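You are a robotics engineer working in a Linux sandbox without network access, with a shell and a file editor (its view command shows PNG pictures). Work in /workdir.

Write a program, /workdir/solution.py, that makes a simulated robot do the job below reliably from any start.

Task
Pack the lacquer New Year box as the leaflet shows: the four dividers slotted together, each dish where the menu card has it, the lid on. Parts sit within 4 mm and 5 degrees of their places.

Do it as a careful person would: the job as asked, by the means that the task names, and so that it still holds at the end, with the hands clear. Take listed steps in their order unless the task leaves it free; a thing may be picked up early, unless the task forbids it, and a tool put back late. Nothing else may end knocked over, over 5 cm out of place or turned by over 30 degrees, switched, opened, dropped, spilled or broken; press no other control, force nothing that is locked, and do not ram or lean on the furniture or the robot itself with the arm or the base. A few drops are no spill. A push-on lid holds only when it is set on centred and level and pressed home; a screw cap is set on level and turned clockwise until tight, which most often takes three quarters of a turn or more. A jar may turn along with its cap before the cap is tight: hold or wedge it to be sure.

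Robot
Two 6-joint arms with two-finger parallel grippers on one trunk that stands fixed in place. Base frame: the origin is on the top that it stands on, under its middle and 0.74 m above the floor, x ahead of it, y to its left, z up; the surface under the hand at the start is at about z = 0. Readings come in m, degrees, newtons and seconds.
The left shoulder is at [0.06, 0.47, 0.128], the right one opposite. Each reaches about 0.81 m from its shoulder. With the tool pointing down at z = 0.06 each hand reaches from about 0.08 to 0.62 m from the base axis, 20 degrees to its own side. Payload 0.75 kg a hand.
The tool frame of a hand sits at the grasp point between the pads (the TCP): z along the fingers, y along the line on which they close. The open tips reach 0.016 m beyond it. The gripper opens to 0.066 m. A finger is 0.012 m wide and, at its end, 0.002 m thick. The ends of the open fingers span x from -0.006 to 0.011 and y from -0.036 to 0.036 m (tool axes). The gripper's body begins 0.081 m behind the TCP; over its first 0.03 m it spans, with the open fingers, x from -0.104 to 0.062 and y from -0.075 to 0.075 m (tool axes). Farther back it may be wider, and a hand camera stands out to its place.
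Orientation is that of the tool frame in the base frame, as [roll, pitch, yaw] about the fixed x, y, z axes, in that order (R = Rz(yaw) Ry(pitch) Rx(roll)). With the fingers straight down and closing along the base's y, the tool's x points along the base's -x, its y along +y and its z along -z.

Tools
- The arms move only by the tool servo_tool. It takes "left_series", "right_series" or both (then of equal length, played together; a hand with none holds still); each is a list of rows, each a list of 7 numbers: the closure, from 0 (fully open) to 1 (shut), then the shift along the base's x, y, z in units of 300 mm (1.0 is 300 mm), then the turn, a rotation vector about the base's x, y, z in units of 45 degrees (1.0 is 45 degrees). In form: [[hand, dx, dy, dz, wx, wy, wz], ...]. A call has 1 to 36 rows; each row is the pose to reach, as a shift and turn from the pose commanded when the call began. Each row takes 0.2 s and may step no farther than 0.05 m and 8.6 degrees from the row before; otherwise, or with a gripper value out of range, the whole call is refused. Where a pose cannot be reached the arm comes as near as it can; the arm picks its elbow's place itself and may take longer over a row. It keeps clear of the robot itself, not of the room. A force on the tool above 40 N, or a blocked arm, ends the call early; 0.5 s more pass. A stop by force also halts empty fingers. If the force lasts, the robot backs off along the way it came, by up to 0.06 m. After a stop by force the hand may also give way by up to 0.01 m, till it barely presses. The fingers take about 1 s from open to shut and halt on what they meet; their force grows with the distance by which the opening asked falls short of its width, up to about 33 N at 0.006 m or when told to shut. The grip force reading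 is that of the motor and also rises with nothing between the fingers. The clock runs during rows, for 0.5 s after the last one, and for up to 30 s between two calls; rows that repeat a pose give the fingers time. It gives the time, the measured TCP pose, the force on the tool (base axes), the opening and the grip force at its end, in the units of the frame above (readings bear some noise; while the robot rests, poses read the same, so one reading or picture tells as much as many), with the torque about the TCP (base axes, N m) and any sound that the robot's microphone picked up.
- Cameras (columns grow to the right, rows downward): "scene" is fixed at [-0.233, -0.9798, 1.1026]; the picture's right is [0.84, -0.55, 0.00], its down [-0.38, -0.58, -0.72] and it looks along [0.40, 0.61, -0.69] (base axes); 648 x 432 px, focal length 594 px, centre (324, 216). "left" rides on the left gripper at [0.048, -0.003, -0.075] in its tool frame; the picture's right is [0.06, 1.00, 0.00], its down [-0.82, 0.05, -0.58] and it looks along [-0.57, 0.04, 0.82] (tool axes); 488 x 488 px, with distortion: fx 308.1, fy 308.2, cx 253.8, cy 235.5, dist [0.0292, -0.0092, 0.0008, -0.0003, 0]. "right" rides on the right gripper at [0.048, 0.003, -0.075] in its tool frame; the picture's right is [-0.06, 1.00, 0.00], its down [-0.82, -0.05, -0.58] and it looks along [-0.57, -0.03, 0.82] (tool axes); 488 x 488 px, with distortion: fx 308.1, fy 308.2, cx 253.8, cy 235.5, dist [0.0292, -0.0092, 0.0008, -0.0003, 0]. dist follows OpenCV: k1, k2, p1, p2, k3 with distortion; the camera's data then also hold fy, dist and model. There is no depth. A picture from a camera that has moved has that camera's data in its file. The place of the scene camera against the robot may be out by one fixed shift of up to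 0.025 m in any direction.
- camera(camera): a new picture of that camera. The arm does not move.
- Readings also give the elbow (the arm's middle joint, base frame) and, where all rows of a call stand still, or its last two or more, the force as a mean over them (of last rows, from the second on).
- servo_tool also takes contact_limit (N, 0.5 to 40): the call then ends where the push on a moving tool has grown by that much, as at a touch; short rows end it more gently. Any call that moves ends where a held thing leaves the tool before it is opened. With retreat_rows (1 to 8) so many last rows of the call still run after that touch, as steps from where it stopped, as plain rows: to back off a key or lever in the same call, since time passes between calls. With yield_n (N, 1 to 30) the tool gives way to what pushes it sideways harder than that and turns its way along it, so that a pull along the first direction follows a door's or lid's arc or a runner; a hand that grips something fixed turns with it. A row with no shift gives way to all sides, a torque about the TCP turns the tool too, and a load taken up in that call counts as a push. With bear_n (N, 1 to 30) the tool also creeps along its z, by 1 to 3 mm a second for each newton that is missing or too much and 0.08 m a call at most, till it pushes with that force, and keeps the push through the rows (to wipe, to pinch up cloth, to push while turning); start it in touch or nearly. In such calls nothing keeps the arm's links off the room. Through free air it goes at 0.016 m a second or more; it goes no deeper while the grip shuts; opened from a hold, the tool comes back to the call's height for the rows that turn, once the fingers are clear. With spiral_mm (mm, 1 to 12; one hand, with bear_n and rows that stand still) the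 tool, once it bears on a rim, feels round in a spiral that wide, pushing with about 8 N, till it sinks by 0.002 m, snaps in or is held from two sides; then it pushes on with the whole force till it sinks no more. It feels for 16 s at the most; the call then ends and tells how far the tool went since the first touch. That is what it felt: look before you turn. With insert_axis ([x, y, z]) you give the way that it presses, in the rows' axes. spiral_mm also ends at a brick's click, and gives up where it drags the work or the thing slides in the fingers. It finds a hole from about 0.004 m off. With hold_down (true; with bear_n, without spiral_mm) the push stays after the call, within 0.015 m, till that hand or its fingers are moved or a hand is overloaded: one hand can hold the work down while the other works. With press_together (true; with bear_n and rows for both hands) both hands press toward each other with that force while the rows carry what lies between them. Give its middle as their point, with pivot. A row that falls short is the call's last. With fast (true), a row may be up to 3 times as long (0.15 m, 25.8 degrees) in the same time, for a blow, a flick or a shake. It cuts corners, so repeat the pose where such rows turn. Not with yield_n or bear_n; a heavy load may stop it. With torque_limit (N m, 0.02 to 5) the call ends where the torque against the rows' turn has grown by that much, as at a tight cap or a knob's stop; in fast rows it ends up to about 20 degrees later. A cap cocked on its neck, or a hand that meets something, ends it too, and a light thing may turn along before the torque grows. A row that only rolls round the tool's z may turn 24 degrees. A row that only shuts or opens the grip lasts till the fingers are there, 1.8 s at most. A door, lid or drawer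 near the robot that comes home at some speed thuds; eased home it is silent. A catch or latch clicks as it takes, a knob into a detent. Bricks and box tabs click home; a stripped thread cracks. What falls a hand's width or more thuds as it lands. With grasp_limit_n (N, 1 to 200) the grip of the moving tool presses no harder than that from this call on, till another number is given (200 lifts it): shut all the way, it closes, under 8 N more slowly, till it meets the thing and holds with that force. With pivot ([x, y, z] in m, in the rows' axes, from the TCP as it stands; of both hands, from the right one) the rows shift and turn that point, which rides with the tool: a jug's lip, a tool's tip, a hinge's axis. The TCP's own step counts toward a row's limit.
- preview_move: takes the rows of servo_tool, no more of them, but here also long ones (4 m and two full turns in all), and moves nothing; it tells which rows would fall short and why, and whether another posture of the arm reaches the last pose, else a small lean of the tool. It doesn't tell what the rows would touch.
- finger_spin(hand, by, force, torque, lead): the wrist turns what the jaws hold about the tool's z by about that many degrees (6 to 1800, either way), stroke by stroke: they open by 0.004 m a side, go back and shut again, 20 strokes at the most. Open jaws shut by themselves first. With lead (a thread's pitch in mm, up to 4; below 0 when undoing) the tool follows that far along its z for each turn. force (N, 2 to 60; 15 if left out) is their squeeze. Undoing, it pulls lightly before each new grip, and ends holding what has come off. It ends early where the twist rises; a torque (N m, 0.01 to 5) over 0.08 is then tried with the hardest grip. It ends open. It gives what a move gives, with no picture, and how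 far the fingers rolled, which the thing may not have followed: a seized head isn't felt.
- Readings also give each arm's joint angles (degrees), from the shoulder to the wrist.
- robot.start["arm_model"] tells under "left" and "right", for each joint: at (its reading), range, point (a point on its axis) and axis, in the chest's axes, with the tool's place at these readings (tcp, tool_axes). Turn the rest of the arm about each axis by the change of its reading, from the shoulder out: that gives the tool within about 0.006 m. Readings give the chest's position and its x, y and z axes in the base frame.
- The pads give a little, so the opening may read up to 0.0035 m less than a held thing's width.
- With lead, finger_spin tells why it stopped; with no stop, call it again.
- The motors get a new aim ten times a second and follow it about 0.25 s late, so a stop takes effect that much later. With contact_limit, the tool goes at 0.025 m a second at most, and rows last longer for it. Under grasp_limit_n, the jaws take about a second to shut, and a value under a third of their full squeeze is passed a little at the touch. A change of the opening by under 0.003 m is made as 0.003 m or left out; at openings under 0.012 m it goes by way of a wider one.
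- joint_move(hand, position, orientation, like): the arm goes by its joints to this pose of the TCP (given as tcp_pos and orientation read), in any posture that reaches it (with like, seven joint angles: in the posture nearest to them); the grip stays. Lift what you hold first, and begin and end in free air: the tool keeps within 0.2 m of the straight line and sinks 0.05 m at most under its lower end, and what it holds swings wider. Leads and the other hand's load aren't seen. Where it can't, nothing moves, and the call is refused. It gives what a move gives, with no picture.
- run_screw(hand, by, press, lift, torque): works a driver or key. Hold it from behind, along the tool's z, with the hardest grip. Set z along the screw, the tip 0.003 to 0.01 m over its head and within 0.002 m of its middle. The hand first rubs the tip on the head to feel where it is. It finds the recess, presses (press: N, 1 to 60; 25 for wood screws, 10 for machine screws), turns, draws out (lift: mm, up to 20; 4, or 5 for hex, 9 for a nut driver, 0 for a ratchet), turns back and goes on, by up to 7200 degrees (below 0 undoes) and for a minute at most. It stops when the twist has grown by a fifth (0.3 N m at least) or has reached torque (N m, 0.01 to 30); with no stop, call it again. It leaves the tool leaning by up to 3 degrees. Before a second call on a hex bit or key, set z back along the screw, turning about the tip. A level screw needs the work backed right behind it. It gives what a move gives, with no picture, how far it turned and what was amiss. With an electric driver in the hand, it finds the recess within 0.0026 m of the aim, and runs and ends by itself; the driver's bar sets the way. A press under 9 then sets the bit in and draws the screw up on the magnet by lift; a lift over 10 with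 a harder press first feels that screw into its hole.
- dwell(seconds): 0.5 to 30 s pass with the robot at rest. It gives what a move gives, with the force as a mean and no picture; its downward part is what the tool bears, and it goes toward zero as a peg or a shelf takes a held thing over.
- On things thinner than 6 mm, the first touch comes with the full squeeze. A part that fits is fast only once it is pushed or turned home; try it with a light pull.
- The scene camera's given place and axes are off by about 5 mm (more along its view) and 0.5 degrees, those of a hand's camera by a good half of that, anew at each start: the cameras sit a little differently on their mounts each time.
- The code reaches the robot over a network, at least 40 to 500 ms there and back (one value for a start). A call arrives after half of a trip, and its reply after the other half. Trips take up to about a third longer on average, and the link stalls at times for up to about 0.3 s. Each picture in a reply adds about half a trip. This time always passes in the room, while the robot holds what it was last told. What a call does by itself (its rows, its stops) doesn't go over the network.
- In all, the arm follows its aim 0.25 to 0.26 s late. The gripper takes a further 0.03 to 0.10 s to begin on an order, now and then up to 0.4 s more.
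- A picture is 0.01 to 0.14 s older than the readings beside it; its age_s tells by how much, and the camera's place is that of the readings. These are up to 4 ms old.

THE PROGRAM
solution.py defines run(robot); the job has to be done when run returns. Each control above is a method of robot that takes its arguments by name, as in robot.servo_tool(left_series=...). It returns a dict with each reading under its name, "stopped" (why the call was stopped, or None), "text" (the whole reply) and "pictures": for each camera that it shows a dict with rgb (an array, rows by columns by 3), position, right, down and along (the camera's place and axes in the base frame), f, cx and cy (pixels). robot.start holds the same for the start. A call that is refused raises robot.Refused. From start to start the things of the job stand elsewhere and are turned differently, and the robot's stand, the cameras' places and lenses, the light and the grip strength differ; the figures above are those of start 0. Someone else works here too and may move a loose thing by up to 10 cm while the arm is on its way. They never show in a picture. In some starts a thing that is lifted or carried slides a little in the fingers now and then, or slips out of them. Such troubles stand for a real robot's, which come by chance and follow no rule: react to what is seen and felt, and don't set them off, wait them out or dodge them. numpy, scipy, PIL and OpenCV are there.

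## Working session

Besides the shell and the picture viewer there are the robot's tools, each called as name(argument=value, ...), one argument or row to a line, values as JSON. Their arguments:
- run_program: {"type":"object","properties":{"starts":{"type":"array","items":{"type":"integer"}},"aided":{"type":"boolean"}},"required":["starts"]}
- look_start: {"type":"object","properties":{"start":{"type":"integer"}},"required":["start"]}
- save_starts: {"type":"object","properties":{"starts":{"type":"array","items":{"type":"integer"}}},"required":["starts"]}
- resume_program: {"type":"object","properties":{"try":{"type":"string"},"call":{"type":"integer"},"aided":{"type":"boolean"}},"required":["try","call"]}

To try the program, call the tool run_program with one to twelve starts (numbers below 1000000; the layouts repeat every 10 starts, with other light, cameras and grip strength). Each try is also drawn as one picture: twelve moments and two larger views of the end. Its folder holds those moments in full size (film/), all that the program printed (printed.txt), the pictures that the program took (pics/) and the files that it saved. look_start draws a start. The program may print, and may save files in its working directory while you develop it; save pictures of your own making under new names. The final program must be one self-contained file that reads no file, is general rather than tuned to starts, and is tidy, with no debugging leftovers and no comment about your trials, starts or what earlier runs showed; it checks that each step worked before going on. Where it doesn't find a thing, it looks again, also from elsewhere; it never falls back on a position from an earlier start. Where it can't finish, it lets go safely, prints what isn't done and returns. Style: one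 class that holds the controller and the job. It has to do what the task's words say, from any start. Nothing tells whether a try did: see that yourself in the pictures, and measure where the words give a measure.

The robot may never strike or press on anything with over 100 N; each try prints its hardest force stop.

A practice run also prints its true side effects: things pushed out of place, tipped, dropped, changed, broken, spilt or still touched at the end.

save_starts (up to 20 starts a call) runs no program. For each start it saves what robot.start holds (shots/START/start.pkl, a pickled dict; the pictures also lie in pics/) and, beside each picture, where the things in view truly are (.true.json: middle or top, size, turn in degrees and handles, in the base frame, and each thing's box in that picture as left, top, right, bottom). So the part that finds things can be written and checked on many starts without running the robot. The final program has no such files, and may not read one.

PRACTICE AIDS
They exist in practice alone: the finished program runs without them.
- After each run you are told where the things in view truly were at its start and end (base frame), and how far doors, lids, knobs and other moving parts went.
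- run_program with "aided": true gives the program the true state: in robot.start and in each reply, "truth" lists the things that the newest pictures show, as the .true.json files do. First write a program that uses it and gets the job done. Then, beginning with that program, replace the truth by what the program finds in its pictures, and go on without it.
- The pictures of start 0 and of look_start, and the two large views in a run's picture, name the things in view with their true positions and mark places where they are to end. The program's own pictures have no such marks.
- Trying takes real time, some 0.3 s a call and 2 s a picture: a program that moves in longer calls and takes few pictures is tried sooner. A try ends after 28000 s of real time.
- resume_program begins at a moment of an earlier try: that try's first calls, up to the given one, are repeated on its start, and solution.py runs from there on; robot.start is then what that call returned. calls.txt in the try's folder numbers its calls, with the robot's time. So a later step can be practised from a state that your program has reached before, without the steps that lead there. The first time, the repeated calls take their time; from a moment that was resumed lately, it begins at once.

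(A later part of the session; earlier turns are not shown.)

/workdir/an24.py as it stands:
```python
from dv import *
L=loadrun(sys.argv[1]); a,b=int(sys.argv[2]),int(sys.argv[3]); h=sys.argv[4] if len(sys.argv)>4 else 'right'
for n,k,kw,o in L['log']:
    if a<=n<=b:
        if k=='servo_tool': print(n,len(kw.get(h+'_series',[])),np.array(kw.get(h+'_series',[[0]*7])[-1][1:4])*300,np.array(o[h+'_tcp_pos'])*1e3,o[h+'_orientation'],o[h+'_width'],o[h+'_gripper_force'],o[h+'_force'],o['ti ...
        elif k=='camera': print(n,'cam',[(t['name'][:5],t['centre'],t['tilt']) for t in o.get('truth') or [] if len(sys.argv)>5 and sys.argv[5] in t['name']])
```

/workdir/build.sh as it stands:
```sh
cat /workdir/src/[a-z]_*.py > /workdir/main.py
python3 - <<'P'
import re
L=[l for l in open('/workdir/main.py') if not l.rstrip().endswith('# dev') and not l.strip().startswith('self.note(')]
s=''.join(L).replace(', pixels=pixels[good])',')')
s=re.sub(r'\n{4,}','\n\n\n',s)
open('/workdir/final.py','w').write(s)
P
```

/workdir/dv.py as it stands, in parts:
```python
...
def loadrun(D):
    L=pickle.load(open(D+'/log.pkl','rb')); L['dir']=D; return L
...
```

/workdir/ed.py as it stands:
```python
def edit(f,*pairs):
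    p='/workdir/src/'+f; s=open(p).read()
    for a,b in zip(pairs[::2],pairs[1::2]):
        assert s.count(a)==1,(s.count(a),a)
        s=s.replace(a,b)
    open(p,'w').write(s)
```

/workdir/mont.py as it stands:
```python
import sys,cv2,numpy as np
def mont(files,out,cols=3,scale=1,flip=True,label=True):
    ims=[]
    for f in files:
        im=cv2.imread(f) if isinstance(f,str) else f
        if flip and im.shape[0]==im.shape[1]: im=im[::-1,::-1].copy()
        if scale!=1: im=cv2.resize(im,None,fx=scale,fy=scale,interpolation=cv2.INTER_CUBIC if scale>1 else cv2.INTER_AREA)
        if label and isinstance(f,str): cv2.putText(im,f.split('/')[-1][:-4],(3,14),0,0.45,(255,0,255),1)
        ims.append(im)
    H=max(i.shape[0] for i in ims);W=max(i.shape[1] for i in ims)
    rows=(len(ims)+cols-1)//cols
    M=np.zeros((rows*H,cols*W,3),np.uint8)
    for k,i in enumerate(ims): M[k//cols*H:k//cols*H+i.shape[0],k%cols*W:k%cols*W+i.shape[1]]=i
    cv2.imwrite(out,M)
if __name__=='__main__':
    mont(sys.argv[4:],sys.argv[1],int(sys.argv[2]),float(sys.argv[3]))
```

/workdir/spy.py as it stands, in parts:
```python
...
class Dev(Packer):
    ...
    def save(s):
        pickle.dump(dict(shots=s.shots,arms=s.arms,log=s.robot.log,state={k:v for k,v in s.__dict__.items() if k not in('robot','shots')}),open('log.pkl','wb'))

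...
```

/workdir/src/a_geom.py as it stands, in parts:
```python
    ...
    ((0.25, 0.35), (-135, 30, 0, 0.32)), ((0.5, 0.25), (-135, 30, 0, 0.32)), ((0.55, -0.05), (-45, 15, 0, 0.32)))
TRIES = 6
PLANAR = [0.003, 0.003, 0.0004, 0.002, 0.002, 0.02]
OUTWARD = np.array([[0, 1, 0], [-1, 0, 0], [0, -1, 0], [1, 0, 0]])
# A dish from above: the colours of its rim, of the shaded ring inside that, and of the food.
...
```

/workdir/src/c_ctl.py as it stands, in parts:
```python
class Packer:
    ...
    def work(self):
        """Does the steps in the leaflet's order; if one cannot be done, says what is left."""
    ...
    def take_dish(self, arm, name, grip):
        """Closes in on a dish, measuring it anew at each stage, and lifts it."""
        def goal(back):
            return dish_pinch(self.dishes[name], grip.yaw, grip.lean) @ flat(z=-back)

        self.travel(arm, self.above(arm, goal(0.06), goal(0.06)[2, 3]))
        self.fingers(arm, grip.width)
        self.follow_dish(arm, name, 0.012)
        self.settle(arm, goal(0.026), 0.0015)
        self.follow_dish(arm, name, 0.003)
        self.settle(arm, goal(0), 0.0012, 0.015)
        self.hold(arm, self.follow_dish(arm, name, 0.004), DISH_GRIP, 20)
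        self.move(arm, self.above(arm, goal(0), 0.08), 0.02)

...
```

```bash
cd /workdir; python3 an24.py runs/021_start50 384 404 right kelp; echo; python3 an24.py runs/021_start54 526 548 right omel; echo;  python3 an24.py runs/021_start52 466 474 left kelp;  python3 an24.py runs/021_start52 752 759 left pea; python3 an24.py runs/021_start52 1020 1030 right lid
```

```text
384 2 [ 3.25 -0.08  1.43] [424.1  19.6  55.6] [-177.7, 23.6, -97.5] 0.0619 0.1 [1.4, 1.6, -1.3] 526.8
385 cam [('kelp ', [0.43, 0.027, 0.019], 0)]
386 4 [  0.24  14.1  -43.15] [427.6  30.6  34.3] [-177.2, 24.1, -97.2] 0.0619 0.0 [-3.8, -5.6, 0.2] 528.6
387 2 [-0.48  0.52 -0.66] [426.8  31.9  33.5] [-177.2, 24.1, -97.3] 0.0619 0.0 [-3.8, -5.5, 1.4] 529.7
388 cam [('kelp ', [0.43, 0.027, 0.019], 0)]
389 2 [0. 0. 0.] [427.2  33.1  33.8] [-177.3, 24.4, -97.5] 0.0445 18.2 [-2.7, -2.4, -0.2] 532.1
390 5 [ 0.31 -0.08 70.44] [427.3  32.9  76.2] [-177.3, 24.1, -97.8] 0.0445 17.7 [-1.3, -1.7, -2.1] 533.8
391 3 [-0.57 -1.44 40.55] [427.9  35.  115.9] [-177.7, 24.4, -98.3] 0.0445 18.3 [-0.9, -0.2, -2.6] 535.0
392 7 [ 19.68 -95.33  -7.41] [446.6 -58.1 121.2] [-177.5, 26.1, -127.5] 0.0 20.7 [0.3, -0.7, -0.3] 538.0
401 8 [-22.92  66.53 -12.74] [424.8   4.5 113.7] [-177.2, 23.5, -98.3] 0.0 20.2 [-4.6, -5.3, -0.6] 542.0
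402 2 [  1.09  -1.96 -31.83] [424.    7.   86.5] [-177.4, 23.9, -97.6] 0.0 20.5 [0.0, 0.3, 0.4] 543.1
403 2 [0. 0. 0.] [423.9   6.8  85. ] [-177.4, 23.8, -97.6] 0.0623 0.0 [-1.1, -0.2, 0.1] 545.0
404 cam [('kelp ', [0.454, -0.056, 0.029], 90)]

526 3 [  2.65  17.76 -25.5 ] [162.1  74.3  59.7] [-175.4, 24.7, -102.0] 0.0617 0.1 [-1.4, -4.8, 1.4] 623.0
527 cam [('omele', [0.166, 0.084, 0.019], 0)]
528 4 [  2.69  11.25 -23.27] [164.4  86.2  36. ] [-175.4, 24.7, -101.8] 0.0617 0.0 [-1.6, -4.2, 0.3] 624.5
529 cam [('omele', [0.166, 0.084, 0.019], 0)]
530 2 [0. 0. 0.] [164.8  87.   36.4] [-175.8, 25.0, -102.1] 0.045 17.8 [-1.3, -4.2, -0.1] 626.1
531 5 [-2.05 -0.98 64.45] [165.2  85.7  80.5] [-175.4, 24.5, -102.5] 0.0025 0.1 [-0.9, -0.3, -3.0] 628.4
532 2 [0. 0. 0.] [165.   85.7  80.7] [-175.4, 24.5, -102.6] 0.0152 0.0 [0.2, 0.4, 0.6] 629.5
533 4 [ -4.3  -11.16  24.78] [162.9  76.9  93.8] [-175.4, 23.7, -102.8] 0.0152 0.1 [0.3, 5.7, -1.0] 630.9
534 3 [ -3.56 -15.13  30.48] [158.5  62.8 125.4] [-175.3, 23.9, -102.9] 0.0152 0.0 [1.1, 5.5, 0.3] 632.1
545 2 [ 4.04 -0.51 -5.23] [160.1  60.6 120.1] [-175.3, 24.7, -102.8] 0.0152 0.0 [1.5, 4.7, -0.2] 633.8
546 3 [ -4.1    0.96 -49.84] [158.   59.9  91.1] [-175.2, 24.9, -102.2] 0.0152 0.1 [0.7, 0.6, 1.9] 635.0
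547 2 [0. 0. 0.] [156.6  60.1  89.7] [-175.5, 24.7, -102.5] 0.0623 0.0 [0.5, -0.5, 0.1] 636.5
548 cam [('omele', [0.084, 0.108, 0.019], 180)]

466 2 [ 0.89  0.68 -0.  ] [474.9  38.1  59.5] [175.6, 15.8, 126.7] 0.0616 0.1 [-4.7, 5.2, -0.9] 577.2
467 cam [('kelp ', [0.48, 0.041, 0.019], 0)]
468 4 [  2.2  -11.28 -24.08] [479.3  29.3  35.9] [175.7, 16.0, 126.4] 0.0616 0.1 [-4.4, 4.7, 0.4] 578.6
469 cam [('kelp ', [0.48, 0.041, 0.019], 0)]
470 2 [0. 0. 0.] [480.3  27.5  36.2] [175.5, 16.6, 126.1] 0.0444 16.1 [0.6, -0.8, 3.6] 580.8
471 5 [ 2.74  3.99 67.22] [480.3  31.2  77.2] [175.9, 15.8, 127.1] 0.0212 0.1 [0.1, -1.5, -1.9] 582.6
472 2 [0. 0. 0.] [480.1  31.1  77.4] [175.9, 15.7, 127.1] 0.0288 0.1 [-3.6, 3.6, -1.5] 583.7
473 4 [-1.71  5.05 33.23] [477.5  35.3  91.2] [175.9, 14.9, 127.1] 0.0288 0.0 [-0.7, 0.0, -3.5] 585.1
474 3 [-6.35  8.28 32.25] [472.1  43.6 123.3] [176.0, 15.0, 127.5] 0.0288 0.0 [0.6, -1.2, -1.8] 586.2
752 4 [ -1.16  -1.27 -26.69] [448.3 109.6  34.6] [176.6, -1.0, 97.2] 0.0616 0.1 [1.2, -1.2, 2.0] 860.0
753 2 [-0.29 -0.07 -0.57] [448.2 109.6  33.6] [176.6, -1.0, 97.2] 0.0616 0.0 [0.8, -0.9, 2.8] 860.9
754 cam [('pea d', [0.448, 0.12, 0.019], 0)]
755 2 [0. 0. 0.] [447.9 109.5  33.2] [176.6, -1.0, 97.1] 0.0446 18.2 [1.8, -0.4, 6.9] 862.6
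756 5 [ 5.76  0.6  72.47] [449.4 110.3  80.3] [176.3, -0.8, 97.9] 0.0218 0.0 [0.4, -0.8, -2.7] 864.4
757 2 [0. 0. 0.] [449.2 110.3  80.9] [176.4, -0.8, 98.0] 0.0292 0.0 [-0.8, 0.1, 0.3] 865.6
758 4 [ 0.36 -0.15 34.58] [449.  110.8  96.7] [176.6, -1.1, 98.0] 0.0292 0.1 [0.3, -0.1, -1.9] 866.9
759 3 [ 0.32  3.16 34.89] [448.7 112.3 133.9] [176.5, -1.1, 98.4] 0.0292 0.0 [0.3, 0.0, -3.6] 868.1
1020 4 [ -3.84  -0.18 -29.1 ] [ 446.8 -438.9   32.3] [178.6, -1.0, -141.0] 0.0496 0.1 [-0.3, 0.8, 0.5] 1113.8
1021 2 [ 3.62  0.27 15.31] [ 446.1 -439.3   32.5] [178.8, -0.8, -141.0] 0.0496 0.0 [4.7, -0.3, -1.6] 1114.8
1022 2 [  0.57   0.05 -11.05] [ 446.7 -439.1   31.6] [178.8, -0.8, -141.0] 0.0496 0.0 [-2.2, -0.4, 0.9] 1115.7
1023 2 [ 3.66  0.42 15.65] [ 447.1 -439.5   33.6] [178.7, -0.6, -141.0] 0.0496 0.0 [1.0, -0.1, -2.1] 1116.7
1024 2 [0. 0. 0.] [ 447.3 -439.6   34. ] [178.8, -0.6, -141.0] 0.031 26.8 [0.1, -0.7, 1.0] 1118.0
1025 7 [-5.    0.29 80.87] [ 445.7 -437.9  115.3] [178.7, -0.7, -141.0] 0.0 9.3 [0.2, -0.2, -2.1] 1119.8
1026 12 [-71.08 270.68  61.03] [ 375.6 -168.1  177.9] [179.2, -6.8, -129.5] 0.0 19.2 [-4.1, -3.7, -2.2] 1122.8
1027 2 [0. 0. 0.] [ 375.7 -167.8  178.3] [179.3, -7.1, -129.5] 0.066 0.0 [-1.3, -1.5, 0.6] 1124.5
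1028 cam [('lacqu', [0.444, -0.44, 0.018], 0)]
1029 12 [  47.75 -300.38   -3.51] [ 418.4 -466.3  175.2] [179.3, -5.4, -140.8] 0.066 0.0 [-2.4, -0.5, -0.3] 1127.6
1030 cam [('lacqu', [0.444, -0.44, 0.018], 0)]
```

```bash
cd /workdir; ls runs/021_start50/s3[89]* runs/021_start50/s40* runs/021_start54/s5[234]*; python3 mont.py v/a.png 3 1 runs/021_start50/s388_r.png runs/021_start50/s404_r.png runs/021_start54/s529_r.png runs/021_start54/s548_r.png
```

```text
runs/021_start50/s380_r.png
runs/021_start50/s385_r.png
runs/021_start50/s388_r.png
runs/021_start50/s404_r.png
runs/021_start54/s525_r.png
runs/021_start54/s527_r.png
runs/021_start54/s529_r.png
runs/021_start54/s548_r.png
```

View /workdir/v/a.png

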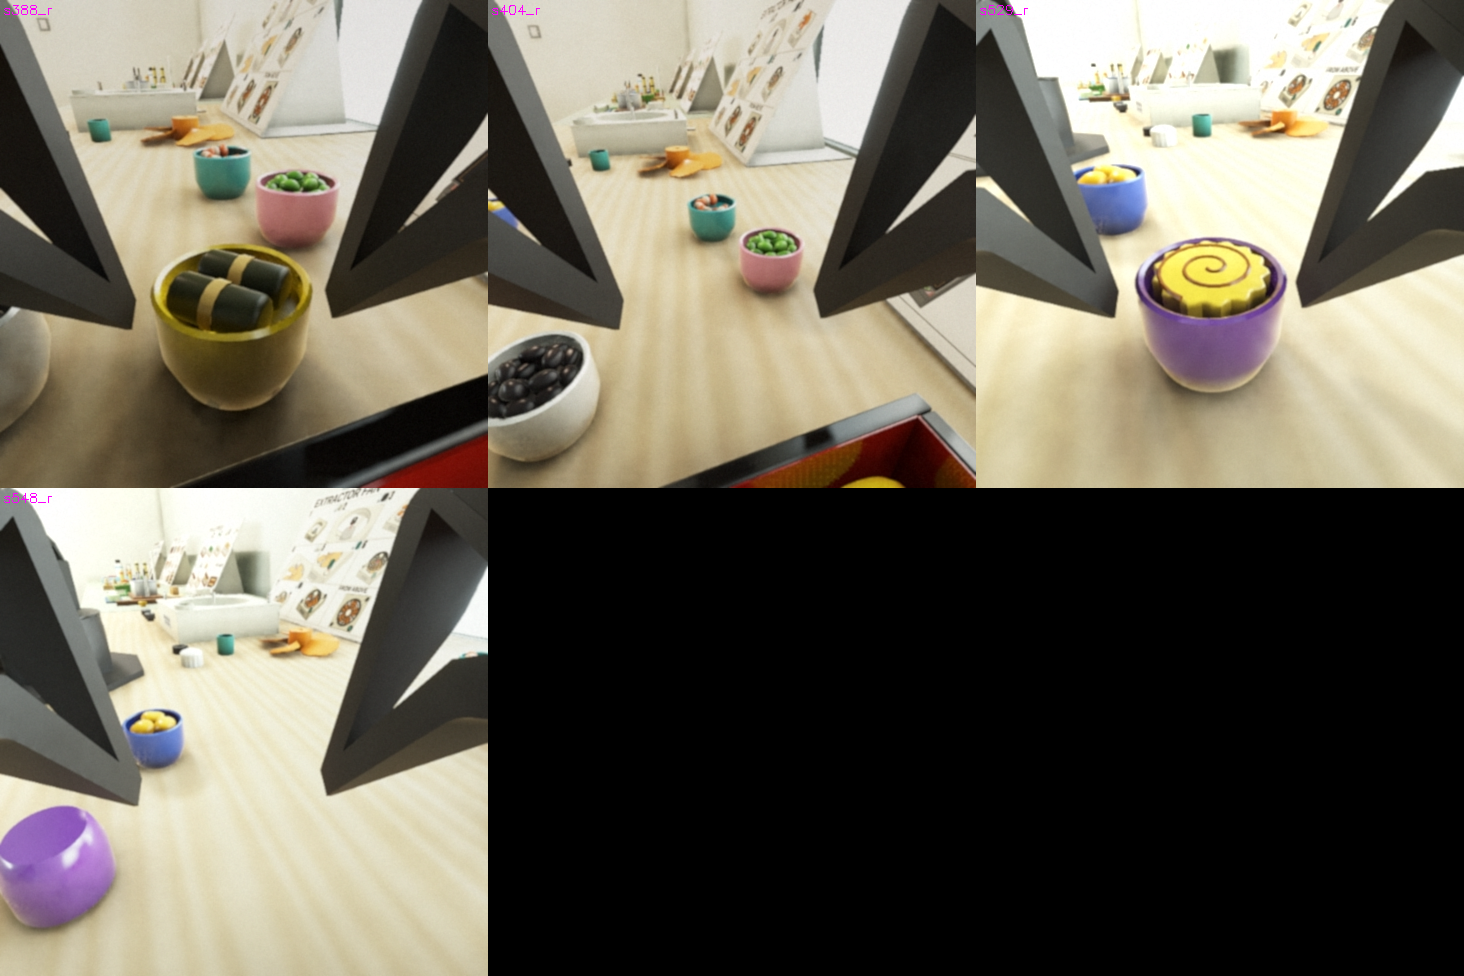

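```bash
cd /workdir; ls runs | tr '\n' ' '; echo; grep -c "left the tool" runs/*/out.txt | grep -v ":0"; for r in 016 017 018 019 020; do python3 ev.py runs/${r}* 2>&1 | cut -c1-150; done | grep -v "^==" | head -70
```

```text
002_start1 003_start1 004_start1 004_start2 004_start8 005_start2 006_start2 007_start2 008_start20 008_start23 008_start28 009_start20 009_start21 009_start23 009_start24 009_start26 009_start28 010_start22 011_start22 012_start22 013_start22 014_start22 015_start22 016_start22 017_start22 018_start30 018_start31 018_start33 018_start34 018_start35 018_start37 018_start38 018_start39 019_start39 020_start40 020_start41 020_start42 020_start43 020_start44 020_start46 020_start48 020_start49 021_start50 021_start51 021_start52 021_start53 021_start54 021_start55 021_start56 021_start57 021_start58 021_start59 
runs/018_start34/out.txt:1
runs/020_start43/out.txt:1
runs/021_start50/out.txt:1
runs/021_start52/out.txt:3
runs/021_start54/out.txt:1
no gauge [Errno 2] No such file or directory: 'runs/016_start22/ck_survey.pkl'
no gauge [Errno 2] No such file or directory: 'runs/017_start22/ck_survey.pkl'
   60 SLIDE r gold divider [ 0.18 -0.85 -0.32] tilt 7 w 3.2
   137 SLIDE r black divider [ 0.95 -0.25 -1.04] tilt 9 w 3.2
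   142 SLIDE r black divider [ 1.91 -1.15 -5.52] tilt 12 w 2.9
   182 SLIDE r black divider [-0.27  0.46 -0.55] tilt 4 w 3.1
   352 SLIDE r lotus root dish [-0.01  2.    2.33] tilt 0 w 44.8
   369 MOVED kelp dish since 362: [435.  50.  19.] -> [485.  39.  19.] tilt 0 yaw 158.0->160.0
   446 SLIDE r kelp dish [ 2.87 -0.51  6.44] tilt 1 w 44.3
   806 SLIDE r lacquer lid [-0.16 -0.09 10.51] tilt 0 w 30.2
   813 SLIDE r lacquer lid [ 0.36 -0.45 10.62] tilt 0 w 30.2
   816 SLIDE r lacquer lid [ 1.2  -0.08  8.53] tilt 0 w 30.5
   78 SLIDE r gold divider [-1.28  0.77 -3.04] tilt 3 w 3.0
   303 MOVED lotus root dish since 296: [256. 156.  19.] -> [311. 129.  19.] tilt 0 yaw -158.0->-158.0
   306 MOVED lotus root dish since 303: [311. 129.  19.] -> [329. 120.  19.] tilt 0 yaw -158.0->-154.0
   277 LOST right w 0.0
   452 SLIDE l kelp dish [ 1.37 -0.73 -4.32] tilt 1 w 44.5
   508 MOVED kelp dish since 497: [252.  39.  93.] -> [258.  47.  93.] tilt 1 yaw 45.0->44.0
   540 MOVED kelp dish since 508: [258.  47.  93.] -> [222.  85.  23.] tilt 90 yaw 44.0->25.0
   575 MOVED prawn dish since 568: [527. 218.  19.] -> [582. 234.  19.] tilt 0 yaw 99.0->98.0
   578 MOVED prawn dish since 575: [582. 234.  19.] -> [615. 243.  19.] tilt 0 yaw 98.0->95.0
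   745 SLIDE r pea dish [-1.38 -0.09  7.27] tilt 0 w 44.3
   573 SLIDE r pea dish [ 1.18 -0.02  3.33] tilt 1 w 44.5
   70 SLIDE r gold divider [-0.99  1.93 -3.88] tilt 5 w 3.0
   448 SLIDE l prawn dish [1.52 0.92 5.9 ] tilt 0 w 44.4
   469 MOVED prawn dish since 465: [263.  31.  19.] -> [181.  13.  19.] tilt 0 yaw 52.0->52.0
   471 LOST right w 0.0
   473 LOST right w 0.0
   480 LOST right w 62.1
   499 LOST right w 62.1
   374 MOVED kelp dish since 358: [241.  37.  19.] -> [282. 104.  19.] tilt 0 yaw 151.0->138.0
   378 MOVED kelp dish since 374: [282. 104.  19.] -> [289. 115.  19.] tilt 0 yaw 138.0->137.0
Traceback (most recent call last):
  File "/workdir/ev.py", line 33, in <module>
    print('==',D); o=events(D) or []
                     ~~~~~~^^^
  File "/workdir/ev.py", line 5, in events
    L=loadrun(D); T=alltruth(L); P=Record(); st=L['state']
  File "/workdir/dv.py", line 32, in loadrun
    L=pickle.load(open(D+'/log.pkl','rb')); L['dir']=D; return L
                  ~~~~^^^^^^^^^^^^^^^^^^^
FileNotFoundError: [Errno 2] No such file or directory: 'runs/019_start39/log.pkl'
   315 MOVED roe dish since 300: [239.  39.  19.] -> [188.  28.  19.] tilt 0 yaw -161.0->-161.0
   228 SLIDE r black divider [ 0.01 -0.64  0.23] tilt 4 w 3.2
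   264 SLIDE r black divider [0. 0. 0.] tilt 4 w 3.2
   314 MOVED roe dish since 308: [247. 137.  19.] -> [316. 167.  19.] tilt 0 yaw -111.0->-110.0
   141 SLIDE r gold divider [ 0.68 -0.31 -0.59] tilt 7 w 3.2
   170 SLIDE r gold divider [0. 0. 0.] tilt 7 w 3.0
   736 MOVED kelp dish since 720: [430.  37.  19.] -> [384.  72.  19.] tilt 0 yaw 141.0->141.0
   332 SLIDE l lotus root dish [ 2.38 -1.8   0.59] tilt 0 w 44.9
   489 SLIDE l prawn dish [3.34 0.1  1.13] tilt 0 w 44.9
   499 SLIDE l prawn dish [3.93 0.93 0.02] tilt 0 w 44.9
```

```bash
cd /workdir; cat dv.py mont.py ed.py; python3 - <<'P'
from dv import *
L=loadrun('runs/021_start50')
for s in L['shots']:
    if s['n'] in (404,):
        for t in s['truth']: print(t)
for s in L['shots']:
    if s['n']>404 and any('kelp' in t['name'] for t in s['truth']): print(s['n'],s['hand'],end='; ')
print(L['arms']['right'].limits*57.3)
P
```

```text
import pickle,sys,time,glob,json
from main import *
from mont import mont
np.set_printoptions(precision=2,suppress=True,linewidth=220)
def load006():
    L=pickle.load(open('runs/006_start2/log.pkl','rb'))
    class R: start=L[0][1]
    P=Packer(R); V={}; TH={}
    for h in ('right','left'):
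        a=P.arms[h]; S=[]; near={}; E=[e for e in L if e[0]=='pic' and e[1]==h]
        for i,e in enumerate(E[:22]):
            P.read(e[3]); v=make_view(e[2]['pictures'][h],a); k='box' if i<12 else 'lid'
            f=P.find_square(v,k,near.get(k))
            if f is None: continue
            S.append((k,f)); near,m=P.calibrate(a,S); a.calibrated=len(S)>=4
        V[h]=[]; TH[h]=near
        for e in E:
            P.read(e[3]); V[h].append(make_view(e[2]['pictures'][h],a))
    return P,V,TH,L[0][1]['truth']
def top(v,T,half,cell):
    im,ok=lookup(v,v.rgb,apply(T,grid(half,cell)))
    im=np.clip(im*(0.5+0.5*ok[...,None]),0,255).astype(np.uint8)[::-1,::-1,::-1]
    return np.ascontiguousarray(im)
def show(v,pts=(),col=(0,255,0),s=1,im=None,world=True):
    if im is None: im=cv2.resize(np.clip(v.rgb[:,:,::-1],0,255).astype(np.uint8),None,fx=s,fy=s,interpolation=cv2.INTER_CUBIC)
    if len(pts):
        px=project(v,apply(inverse(v.T),pts)) if world else pts
        for p in px:
            if abs(p).max()<2000: cv2.circle(im,(int((p[0]+.5)*s*16-8),int((p[1]+.5)*s*16-8)),14,col,-1,cv2.LINE_AA,4)
    return im
def loadrun(D):
    L=pickle.load(open(D+'/log.pkl','rb')); L['dir']=D; return L
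def view_of(L,k,final=True):
    s=L['shots'][k]; a=L['arms'][s['hand']]
    pic=dict(s['pic'],rgb=cv2.imread(shotfile(L,k))[:,:,::-1])
    b=Record(**a.__dict__); b.q=s['q']; b.width=s['width']
    if not final: b.offsets,b.mount,b.base=arm_errors(b,s['errors']); b.calibrated=s['cal']
    v=make_view(pic,b); v.shot=s; v.arm=b; return v

U=np.r_[[1e3]*3,[57.3]*3]
def recal(L):
    P=Packer.__new__(Packer); P.arms=L['arms']; P.left,P.right=P.arms['left'],P.arms['right']
    for a in P.arms.values(): a.errors=np.zeros(18); a.offsets,a.mount,a.base=arm_errors(a,a.errors)
    th,m=P.calibrate(P.right,L['state']['S']); P.box,P.lid=th['box'],th['lid']
    t2,m2=P.calibrate(P.left,L['state']['SL']); return P,m,m2

def shotfile(L,k):
    s=L['shots'][k]
    if 'file' in s: return s['file']
    return sorted(f for f in glob.glob(L['dir']+'/pics/*.png') if '/000_' not in f)[k]

def alltruth(L):
    T={}
    for e in L['log']:
        for t in e[3].get('truth') or []: T.setdefault(t['name'],t)
    return T
def gauge(P,T):
    A=np.array([T[k]['centre'][:2] for k in ('lacquer box','lacquer lid')]); B=np.array([P.box[:2,3],P.lid[:2,3]])
    ang=lambda d:np.degrees(np.arctan2(d[1],d[0])); G=flat(yaw=ang(B[1]-B[0])-ang(A[1]-A[0]))
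    G[:2,3]=B.mean(0)-G[:2,:2]@A.mean(0); return G
import sys,cv2,numpy as np
def mont(files,out,cols=3,scale=1,flip=True,label=True):
    ims=[]
    for f in files:
        im=cv2.imread(f) if isinstance(f,str) else f
        if flip and im.shape[0]==im.shape[1]: im=im[::-1,::-1].copy()
        if scale!=1: im=cv2.resize(im,None,fx=scale,fy=scale,interpolation=cv2.INTER_CUBIC if scale>1 else cv2.INTER_AREA)
        if label and isinstance(f,str): cv2.putText(im,f.split('/')[-1][:-4],(3,14),0,0.45,(255,0,255),1)
        ims.append(im)
    H=max(i.shape[0] for i in ims);W=max(i.shape[1] for i in ims)
    rows=(len(ims)+cols-1)//cols
    M=np.zeros((rows*H,cols*W,3),np.uint8)
    for k,i in enumerate(ims): M[k//cols*H:k//cols*H+i.shape[0],k%cols*W:k%cols*W+i.shape[1]]=i
    cv2.imwrite(out,M)
if __name__=='__main__':
    mont(sys.argv[4:],sys.argv[1],int(sys.argv[2]),float(sys.argv[3]))
def edit(f,*pairs):
    p='/workdir/src/'+f; s=open(p).read()
    for a,b in zip(pairs[::2],pairs[1::2]):
        assert s.count(a)==1,(s.count(a),a)
        s=s.replace(a,b)
    open(p,'w').write(s)
{'name': 'lacquer box', 'centre': [0.391, -0.14, 0.026], 'size': [0.212, 0.212, 0.052], 'yaw': -83.0, 'tilt': 0, 'foot_top_z': [0.0, 0.052]}
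{'name': 'gold divider', 'centre': [0.425, -0.136, 0.018], 'size': [0.199, 0.004, 0.024], 'yaw': -83.0, 'tilt': 0, 'foot_top_z': [0.006, 0.03]}
{'name': 'black divider', 'centre': [0.386, -0.106, 0.018], 'size': [0.199, 0.004, 0.024], 'yaw': -174.0, 'tilt': 2, 'foot_top_z': [0.006, 0.03]}
{'name': 'gold divider', 'centre': [0.357, -0.143, 0.018], 'size': [0.199, 0.004, 0.024], 'yaw': -83.0, 'tilt': 0, 'foot_top_z': [0.006, 0.03]}
{'name': 'black divider', 'centre': [0.395, -0.173, 0.018], 'size': [0.199, 0.004, 0.024], 'yaw': -174.0, 'tilt': 1, 'foot_top_z': [0.006, 0.03]}
{'name': 'bean dish', 'centre': [0.351, 0.03, 0.019], 'size': [0.046, 0.046, 0.037], 'yaw': -87.0, 'tilt': 0, 'foot_top_z': [0.0, 0.037]}
{'name': 'chestnut dish', 'centre': [0.243, 0.242, 0.019], 'size': [0.046, 0.046, 0.037], 'yaw': -28.0, 'tilt': 0, 'foot_top_z': [0.0, 0.037]}
{'name': 'pea dish', 'centre': [0.482, 0.114, 0.019], 'size': [0.046, 0.046, 0.037], 'yaw': -2.0, 'tilt': 0, 'foot_top_z': [0.0, 0.037]}
{'name': 'fish cake dish', 'centre': [0.21, -0.08, 0.019], 'size': [0.046, 0.046, 0.037], 'yaw': -3.0, 'tilt': 0, 'foot_top_z': [0.0, 0.037]}
{'name': 'prawn dish', 'centre': [0.453, 0.201, 0.019], 'size': [0.046, 0.046, 0.037], 'yaw': 78.0, 'tilt': 0, 'foot_top_z': [0.0, 0.037]}
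{'name': 'omelette dish', 'centre': [0.158, 0.117, 0.019], 'size': [0.046, 0.046, 0.037], 'yaw': 112.0, 'tilt': 0, 'foot_top_z': [0.0, 0.037]}
{'name': 'kelp dish', 'centre': [0.454, -0.056, 0.029], 'size': [0.046, 0.046, 0.037], 'yaw': -173.0, 'tilt': 90, 'foot_top_z': [0.005, 0.053]}
{'name': 'lotus root dish', 'centre': [0.458, -0.129, 0.025], 'size': [0.046, 0.046, 0.037], 'yaw': 143.0, 'tilt': 0, 'foot_top_z': [0.006, 0.043]}
{'name': 'roe dish', 'centre': [0.467, -0.199, 0.025], 'size': [0.046, 0.046, 0.037], 'yaw': 94.0, 'tilt': 0, 'foot_top_z': [0.006, 0.043]}
{'name': 'lacquer lid', 'centre': [0.454, -0.435, 0.018], 'size': [0.212, 0.212, 0.036], 'yaw': -81.0, 'tilt': 0, 'foot_top_z': [0.0, 0.036]}
{'name': 'leaflet', 'centre': [0.641, -0.069, 0.133], 'size': [0.42, 0.193, 0.265], 'yaw': -91.0, 'tilt': 0, 'foot_top_z': [0.0, 0.265]}
410 left; 412 left; 414 left; 416 left; 418 left; 420 left; 422 left; 424 left; 426 left; 428 left; 430 left; 436 left; 441 left; 443 left; 445 left; 447 left; 449 left; 451 left; 453 left; 455 left; 457 left; 459 left; 461 left; 467 left; 472 left; 474 left; 476 left; 478 left; 480 left; 482 left; 484 left; 486 left; 488 left; 490 left; 492 left; 498 left; 503 left; 505 left; 507 left; 509 left; 511 left; 513 left; 515 left; 517 left; 519 left; 521 left; 523 left; 529 left; [[-175.01  175.01]
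 [-104.01   70.01]
 [   2.    178.01]
 [-175.01  175.01]
 [-105.01  126.01]
 [-175.01  175.01]]
```

```bash
cd /workdir; for s in 021_start50 021_start52 021_start54 020_start43 018_start34; do echo $s; grep -E "^MARK|left the tool" runs/$s/out.txt | cut -c1-60 | grep -B1 "left the tool"; done; python3 an24.py runs/018_start34 272 279 right; grep -E "^27[0-9] " runs/018_start34/out.txt | cut -c1-150; grep -n "left the tool" -B3 runs/020_start43/out.txt | cut -c1-150
```

```text
021_start50
021_start52
021_start54
020_start43
018_start34
272 4 [ 1.38 -1.1  59.05] [249.7  41.9  73.7] [-175.6, 22.9, -102.0] 0.0443 17.6 [0.0, -0.1, -3.2] 365.4
273 cam []
274 3 [ 0.64 -1.85 41.55] [252.8  42.8 116.1] [-175.2, 22.7, -102.2] 0.0332 0.1 [0.5, 0.1, -3.1] 366.9
275 27 [ 137.32 -245.84   -2.24] [ 388.4 -202.   121.2] [-178.8, 28.7, 136.1] 0.0 17.6 [-2.9, -3.5, -0.9] 372.9
276 2 [ -1.52  -0.31 -24.96] [ 388.7 -202.6  100.6] [-179.5, 28.8, 136.0] 0.0 18.1 [0.4, -0.2, 1.6] 373.8
277 cam []
278 3 [ -0.12   1.15 -22.67] [ 388.4 -200.7   78.4] [-179.1, 28.6, 136.4] 0.0 17.7 [0.0, -0.4, 2.1] 375.1
279 4 [ -0.02   0.14 -22.54] [ 387.7 -200.7   55.2] [-179.1, 28.7, 136.4] 0.0 17.8 [0.0, 0.2, 1.5] 376.4
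271 width 0.0443
109-358 settle 0 [ 0.43 -0.31  0.22 -0.47  1.42 -0.5 ]
110-359 see lotus root 0.8105 3.9272 3.9272 [0.21 0.05]
111-360 width 0.0449
112:NOTE 362 ['stopped in row 5 (left hand): the held thing left the tool; the commanded pose is now the measured one']
```

```bash
cd /workdir; for s in 021_start50 021_start52 021_start54 020_start43; do echo $s; grep -E "^MARK|left the tool" runs/$s/out.txt | grep -B1 "left the tool" | cut -c1-70; done; python3 an24.py runs/020_start43 359 372 left lotus; python3 an24.py runs/018_start34 262 275 right roe;  python3 an24.py runs/018_start34 280 330 right roe | grep cam
```

```text
021_start50
MARK 8 fill cell 2 of the menu card 368 t=514
NOTE 392 ['stopped in row 7 (right hand): the held thing left the tool
021_start52
MARK 8 fill cell 2 of the menu card 455 t=564
NOTE 471 ['stopped in row 5 (left hand): the held thing left the tool;
--
MARK 12 fill cell 4 of the menu card 739 t=845
NOTE 756 ['stopped in row 5 (left hand): the held thing left the tool;
--
MARK 16 check the dishes 1005 t=1097
NOTE 1025 ['stopped in row 7 (right hand): the held thing left the too
021_start54
MARK 9 fill cell 1 of the menu card 509 t=616
NOTE 531 ['stopped in row 5 (right hand): the held thing left the tool
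020_start43
MARK 7 fill cell 3 of the menu card 346 t=468
NOTE 362 ['stopped in row 5 (left hand): the held thing left the tool;
359 cam [('lotus', [0.256, 0.156, 0.019], 0)]
360 2 [0. 0. 0.] [253.4 151.   34.3] [-178.3, 0.8, 121.3] 0.0449 18.8 [1.3, -1.9, 11.2] 483.8
361 cam [('lotus', [0.255, 0.156, 0.019], 0)]
362 5 [ 4.67 -3.69 63.91] [254.7 151.3  82.3] [-178.2, 1.1, 121.2] 0.0253 0.2 [-0.8, -0.6, -2.2] 485.5
363 2 [0. 0. 0.] [254.8 151.2  82.4] [-178.2, 1.1, 121.2] 0.0329 0.1 [0.2, -0.6, 0.6] 486.7
364 4 [ 0.61 -1.35 29.64] [254.2 151.1 101. ] [-178.1, 1.0, 121.1] 0.0329 0.1 [-0.7, -0.1, -3.0] 488.1
365 3 [-0.43  1.88 35.13] [253.8 151.6 136.1] [-178.1, 1.0, 121.1] 0.0329 0.0 [-0.6, 0.0, -2.3] 489.3
368 2 [ -0.73   0.61 -34.21] [254.8 150.6 120.2] [-178.1, 0.7, 121.1] 0.0329 0.0 [-1.0, -0.1, 2.1] 490.6
369 2 [ -0.14  -0.24 -24.59] [255.1 151.4  94.9] [-178.2, 0.7, 121.0] 0.0329 0.0 [0.5, -0.6, 2.0] 491.6
370 2 [0. 0. 0.] [255.  151.5  93.8] [-177.8, 0.6, 120.9] 0.0621 0.0 [-0.5, 1.4, 1.3] 493.0
371 cam [('lotus', [0.251, 0.153, 0.019], 0)]
372 3 [ -5.72  -4.86 -33.51] [250.6 146.5  61.5] [-178.0, 0.9, 121.5] 0.0621 0.0 [2.4, -1.1, 2.2] 494.4
263 2 [0. 0. 0.] [ 299.1 -396.6  201.2] [-175.8, 1.2, -178.8] 0.0619 0.1 [0.8, 1.6, 0.6] 354.2
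264 19 [-56.37 421.86 -79.42] [243.7  20.9 119.8] [-175.4, 24.1, -102.7] 0.0619 0.0 [-1.8, -4.3, -0.3] 358.6
265 3 [ -1.04  -4.41 -37.31] [241.1  20.3  87.4] [-175.8, 23.9, -102.5] 0.0619 0.0 [1.1, 0.7, 2.3] 359.7
266 cam [('roe d', [0.25, 0.042, 0.019], 0)]
267 3 [  5.66  16.89 -25.15] [244.4  32.6  56.5] [-175.8, 23.8, -101.9] 0.0619 0.1 [-1.5, -2.6, 0.6] 361.0
268 4 [  3.31   9.47 -19.29] [247.7  41.9  37.4] [-175.8, 23.8, -101.9] 0.0619 0.0 [-2.2, -4.1, 1.1] 362.3
269 cam [('roe d', [0.25, 0.042, 0.019], 0)]
270 2 [0. 0. 0.] [247.9  42.3  37. ] [-175.8, 23.8, -101.9] 0.0443 17.4 [-1.7, -4.0, -0.2] 364.0
271 cam [('roe d', [0.25, 0.043, 0.019], 0)]
272 4 [ 1.38 -1.1  59.05] [249.7  41.9  73.7] [-175.6, 22.9, -102.0] 0.0443 17.6 [0.0, -0.1, -3.2] 365.4
273 cam [('roe d', [0.25, 0.042, 0.055], 1)]
274 3 [ 0.64 -1.85 41.55] [252.8  42.8 116.1] [-175.2, 22.7, -102.2] 0.0332 0.1 [0.5, 0.1, -3.1] 366.9
275 27 [ 137.32 -245.84   -2.24] [ 388.4 -202.   121.2] [-178.8, 28.7, 136.1] 0.0 17.6 [-2.9, -3.5, -0.9] 372.9
286 cam [('roe d', [0.251, 0.044, 0.019], 0)]
289 cam [('roe d', [0.251, 0.044, 0.019], 0)]
296 cam [('roe d', [0.251, 0.044, 0.019], 0)]
301 cam [('roe d', [0.251, 0.044, 0.019], 0)]
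303 cam [('roe d', [0.251, 0.044, 0.019], 0)]
305 cam [('roe d', [0.251, 0.044, 0.019], 0)]
309 cam [('roe d', [0.251, 0.044, 0.019], 0)]
324 cam [('roe d', [0.247, 0.042, 0.019], 0)]
```

```bash
cd /workdir; python3 - <<'P'
from ed import edit
edit('a_geom.py',"TRIES = 6\n","TRIES = 6\nDISH_SQUEEZE = 20\n")
edit('c_ctl.py',"DISH_GRIP, 20)","DISH_GRIP, DISH_SQUEEZE)")
P
sh build.sh
cat > res.sh <<'E'
# usage: res.sh checkpoint 'python statements'
cat > /workdir/solution.py <<P
import sys; sys.path.insert(0,'/workdir')
from spy import *
import traceback
def run(robot):
    sys.stdout=open('out.txt','w',buffering=1); s=Dev(robot,'/workdir/runs/$1'); t=time.time()
    try:
$(echo "${2:-s.work()}" | sed 's/^/        /')
    except Exception: traceback.print_exc(file=sys.stdout)
    finally: s.save(); print('WALL',time.time()-t)
P
E
sh res.sh 021_start54/ck_9.pkl 'main.DISH_SQUEEZE=8
s.pack_dish(5)'; cat solution.py
```

```text
import sys; sys.path.insert(0,'/workdir')
from spy import *
import traceback
def run(robot):
    sys.stdout=open('out.txt','w',buffering=1); s=Dev(robot,'/workdir/runs/021_start54/ck_9.pkl'); t=time.time()
    try:
        main.DISH_SQUEEZE=8
        s.pack_dish(5)
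    except Exception: traceback.print_exc(file=sys.stdout)
    finally: s.save(); print('WALL',time.time()-t)
```

resume_program(
  try="021_start54",
  call=509,
  aided=true,
)

```text
start 54: the program ran to its end; ended at 629 s after 23 calls; force stops 0; side effects: none; picture: runs/022_start54/film.png
truly, at the start (base frame, m): lacquer box middle [0.32, -0.134, 0.026], turned -93.0 degrees; gold divider middle [0.194, -0.446, 0.017], turned -81.0 degrees; black divider middle [0.253, -0.437, 0.017], turned -81.0 degrees; gold divider middle [0.224, -0.442, 0.017], turned -81.0 degrees; black divider middle [0.283, -0.433, 0.017], turned -81.0 degrees; bean dish middle [0.347, 0.032, 0.019], turned -96.0 degrees; chestnut dish middle [0.145, 0.208, 0.019], turned -67.0 degrees; pea dish middle [0.433, 0.118, 0.019], turned -4.0 degrees; fish cake dish middle [0.142, -0.018, 0.019], turned -2.0 degrees; prawn dish middle [0.527, 0.218, 0.019], turned 99.0 degrees; omelette dish middle [0.166, 0.084, 0.019], turned 139.0 degrees; kelp dish middle [0.43, 0.037, 0.019], turned 141.0 degrees; lotus root dish middle [0.256, 0.178, 0.019], turned -166.0 degrees; roe dish middle [0.334, 0.109, 0.019], turned -133.0 degrees; lacquer lid middle [0.46, -0.457, 0.018], turned -88.0 degrees; leaflet middle [0.622, -0.048, 0.133], turned -84.0 degrees
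truly, at the end (base frame, m): lacquer box middle [0.32, -0.134, 0.026], turned -93.0 degrees; gold divider middle [0.354, -0.135, 0.018], turned 87.0 degrees; black divider middle [0.321, -0.099, 0.018], turned 177.0 degrees; gold divider middle [0.286, -0.131, 0.018], turned -93.0 degrees; black divider middle [0.319, -0.167, 0.018], turned 177.0 degrees; bean dish middle [0.347, 0.032, 0.019], turned -96.0 degrees; chestnut dish middle [0.145, 0.208, 0.019], turned -67.0 degrees; pea dish middle [0.433, 0.118, 0.019], turned -4.0 degrees; fish cake dish middle [0.142, -0.018, 0.019], turned -2.0 degrees; prawn dish middle [0.527, 0.218, 0.019], turned 99.0 degrees; omelette dish middle [0.164, 0.086, 0.019], turned 140.0 degrees; kelp dish middle [0.39, -0.07, 0.025], turned 36.0 degrees; lotus root dish middle [0.388, -0.136, 0.025], turned 164.0 degrees; roe dish middle [0.384, -0.206, 0.025], turned 96.0 degrees; lacquer lid middle [0.46, -0.457, 0.018], turned -88.0 degrees; spinner nut middle [0.237, 0.45, 0.013], turned -90.0 degrees
```

```bash
cd /workdir; cut -c1-170 runs/022_start54/out.txt | tail -20
```

```text
530 see omelette 0.7488 2.7642 2.7642 [-0.09 -0.7 ]
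531 width 0.0453
NOTE 532 ['stopped in row 5 (right hand): the held thing left the tool; the commanded pose is now the measured one']
Traceback (most recent call last):
  File "solution.py", line 8, in run
    s.pack_dish(5)
    ~~~~~~~~~~~^^^
  File "/workdir/main.py", line 1248, in pack_dish
    self.take_dish(plan.arm, name, plan.take)
    ~~~~~~~~~~~~~~^^^^^^^^^^^^^^^^^^^^^^^^^^^
  File "/workdir/main.py", line 1205, in take_dish
    self.move(arm, self.above(arm, goal(0), 0.08), 0.02)
    ~~~~~~~~~^^^^^^^^^^^^^^^^^^^^^^^^^^^^^^^^^^^^^^^^^^^
  File "/workdir/main.py", line 694, in move
    if self.send(arm, commands + commands[-1:]) and free:
       ~~~~~~~~~^^^^^^^^^^^^^^^^^^^^^^^^^^^^^^^
  File "/workdir/main.py", line 673, in send
    raise Trouble("a part slipped out of the %s hand" % arm.name)
main.Trouble: a part slipped out of the right hand
WALL 12.480904340744019
```

```bash
cd /workdir; sed -n '/^MARK 15/,/^MARK 16/p' runs/021_start58/out.txt | cut -c1-130 | grep -v TRUE | head -60; sed -n '/^MARK 16/,/^MARK 17/p' runs/021_start58/out.txt | grep TRUE | head -9;  sed -n '/^MARK 6/,/^MARK 7/p' runs/021_start58/out.txt | cut -c1-130 | grep -v TRUE | tail -12
```

```text
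MARK 15 fill cell 7 of the menu card 826 t=920
828 track box 138 0.8519 [ 0.22  0.13 -0.09]
828 see roe 0.8918 1.37 1.37 [ 2.17 -1.45]
828 see lotus root 0.8231 1.3777 1.3777 [-0.97  0.38]
828 see kelp 0.6667 1.8126 1.8126 [-0.91 -0.32]
828 see omelette 0.7098 2.1575 2.1575 [0.6  0.35]
828 see prawn 0.9422 2.01 2.01 [1.14 1.65]
828 see fish cake
828 see pea 0.9515 0.6624 0.6624 [0.29 0.08]
828 see chestnut 0.9187 1.2668 1.2668 [-0.62  2.35]
828 see bean 0.9519 0.8095 0.8095 [-1.9   2.42]
830 track box 146 0.8743 [-0.25 -0.06  0.79]
830 see fish cake 0.8979 1.1137 1.1137 [0.88 0.4 ]
830 TROUBLE a dish has shifted in its cell
832 plan bean right [ 0.32 -0.17] [ 0.32 -0.17] -25 (125, 0.2) (125, 3.2)
836 see bean 0.9299 0.9376 0.9376 [ 0.38 -0.26]
837 settle 0 [ 0.31  0.72 -0.17  1.25 -2.45  2.75]
838 see bean 0.9226 0.9946 0.9946 [ 0.05 -0.11]
842 settle 3 [-0.79  1.35  1.14  7.16  4.34  6.02]
843 see bean 0.8247 0.9284 0.9284 [-0.13  0.14]
844 width 0.0447
850 settle 0 [-0.23  0.58  0.65  3.25 -0.68  4.66]
854 approach [-0.42  0.26 -0.51  2.21  0.61  2.03]
858 lower -0.003 [ 0.14 -0.76 -0.59 -2.12 -6.64  5.39]
864 see bean 0.9476 0.8734 0.8734 [ 1.01 -0.84]
868 track box 131 0.8137 [ 0.3   0.24 -0.93]
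870 track box 137 0.8562 [0.18 0.04 0.36]
870 see roe 0.9228 1.4361 1.4361 [ 2.12 -1.22]
870 see lotus root 0.8138 1.33 1.33 [-0.97  0.52]
870 see kelp 0.6562 1.9275 1.9275 [-1.09 -0.33]
870 see omelette 0.7266 2.2587 2.2587 [0.62 0.4 ]
870 see prawn 0.9432 1.9207 1.9207 [1.11 1.68]
870 see pea 0.9459 0.66 0.66 [0.28 0.12]
870 see chestnut 0.9233 1.2896 1.2896 [-0.59  2.4 ]
870 see fish cake
870 see bean 0.9497 0.8006 0.8006 [-0.05 -0.48]
872 track box 132 0.8199 [-0.11 -0.1   0.31]
872 see fish cake 0.903 1.1436 1.1436 [0.86 0.29]
MARK 16 check the dishes 872 t=977
   TRUE bean dish [-67.29  66.46  25.  ] 96 tilt 0 [0.006, 0.043]
   TRUE chestnut dish [-67.88   1.93  25.  ] 72 tilt 0 [0.006, 0.043]
   TRUE pea dish [-66.25 -68.27  25.  ] -100 tilt 0 [0.006, 0.043]
   TRUE fish cake dish [ 0.95 67.68 25.  ] 73 tilt 0 [0.006, 0.043]
   TRUE prawn dish [ 1.75  1.39 25.  ] 129 tilt 0 [0.006, 0.043]
   TRUE omelette dish [  1.01 -67.26  25.  ] 96 tilt 0 [0.006, 0.043]
   TRUE kelp dish [66.25 68.27 25.  ] -103 tilt 0 [0.006, 0.043]
   TRUE lotus root dish [66.28  0.8  25.  ] -101 tilt 0 [0.006, 0.043]
   TRUE roe dish [ 69.87 -68.98  25.  ] -146 tilt 0 [0.006, 0.043]
262 see roe 0.7829 1.7979 1.7979 [-0.13 -0.46]
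265 settle 2 [0.15 0.82 0.16 3.63 1.08 0.72]
266 see roe 0.7997 1.8296 1.8296 [-0.08 -0.14]
268 settle 1 [ 0.1  -0.48  0.33 -1.42  1.15  0.44]
269 see roe 0.722 1.8546 1.8546 [-0.67 -0.82]
270 width 0.0444
276 settle 0 [-0.3   1.09  0.24  0.91  0.55  2.17]
280 approach [ 0.35 -0.51  0.58  2.64 -3.22 -1.53]
284 lower -0.003 [-0.35  0.36 -4.52  3.44  8.47 -3.79]
290 see roe 0.9302 1.8236 1.8236 [ 1.86 -1.03]
294 track box 133 0.8261 [ 0.08  0.12 -0.53]
MARK 7 fill cell 3 of the menu card 294 t=404
```

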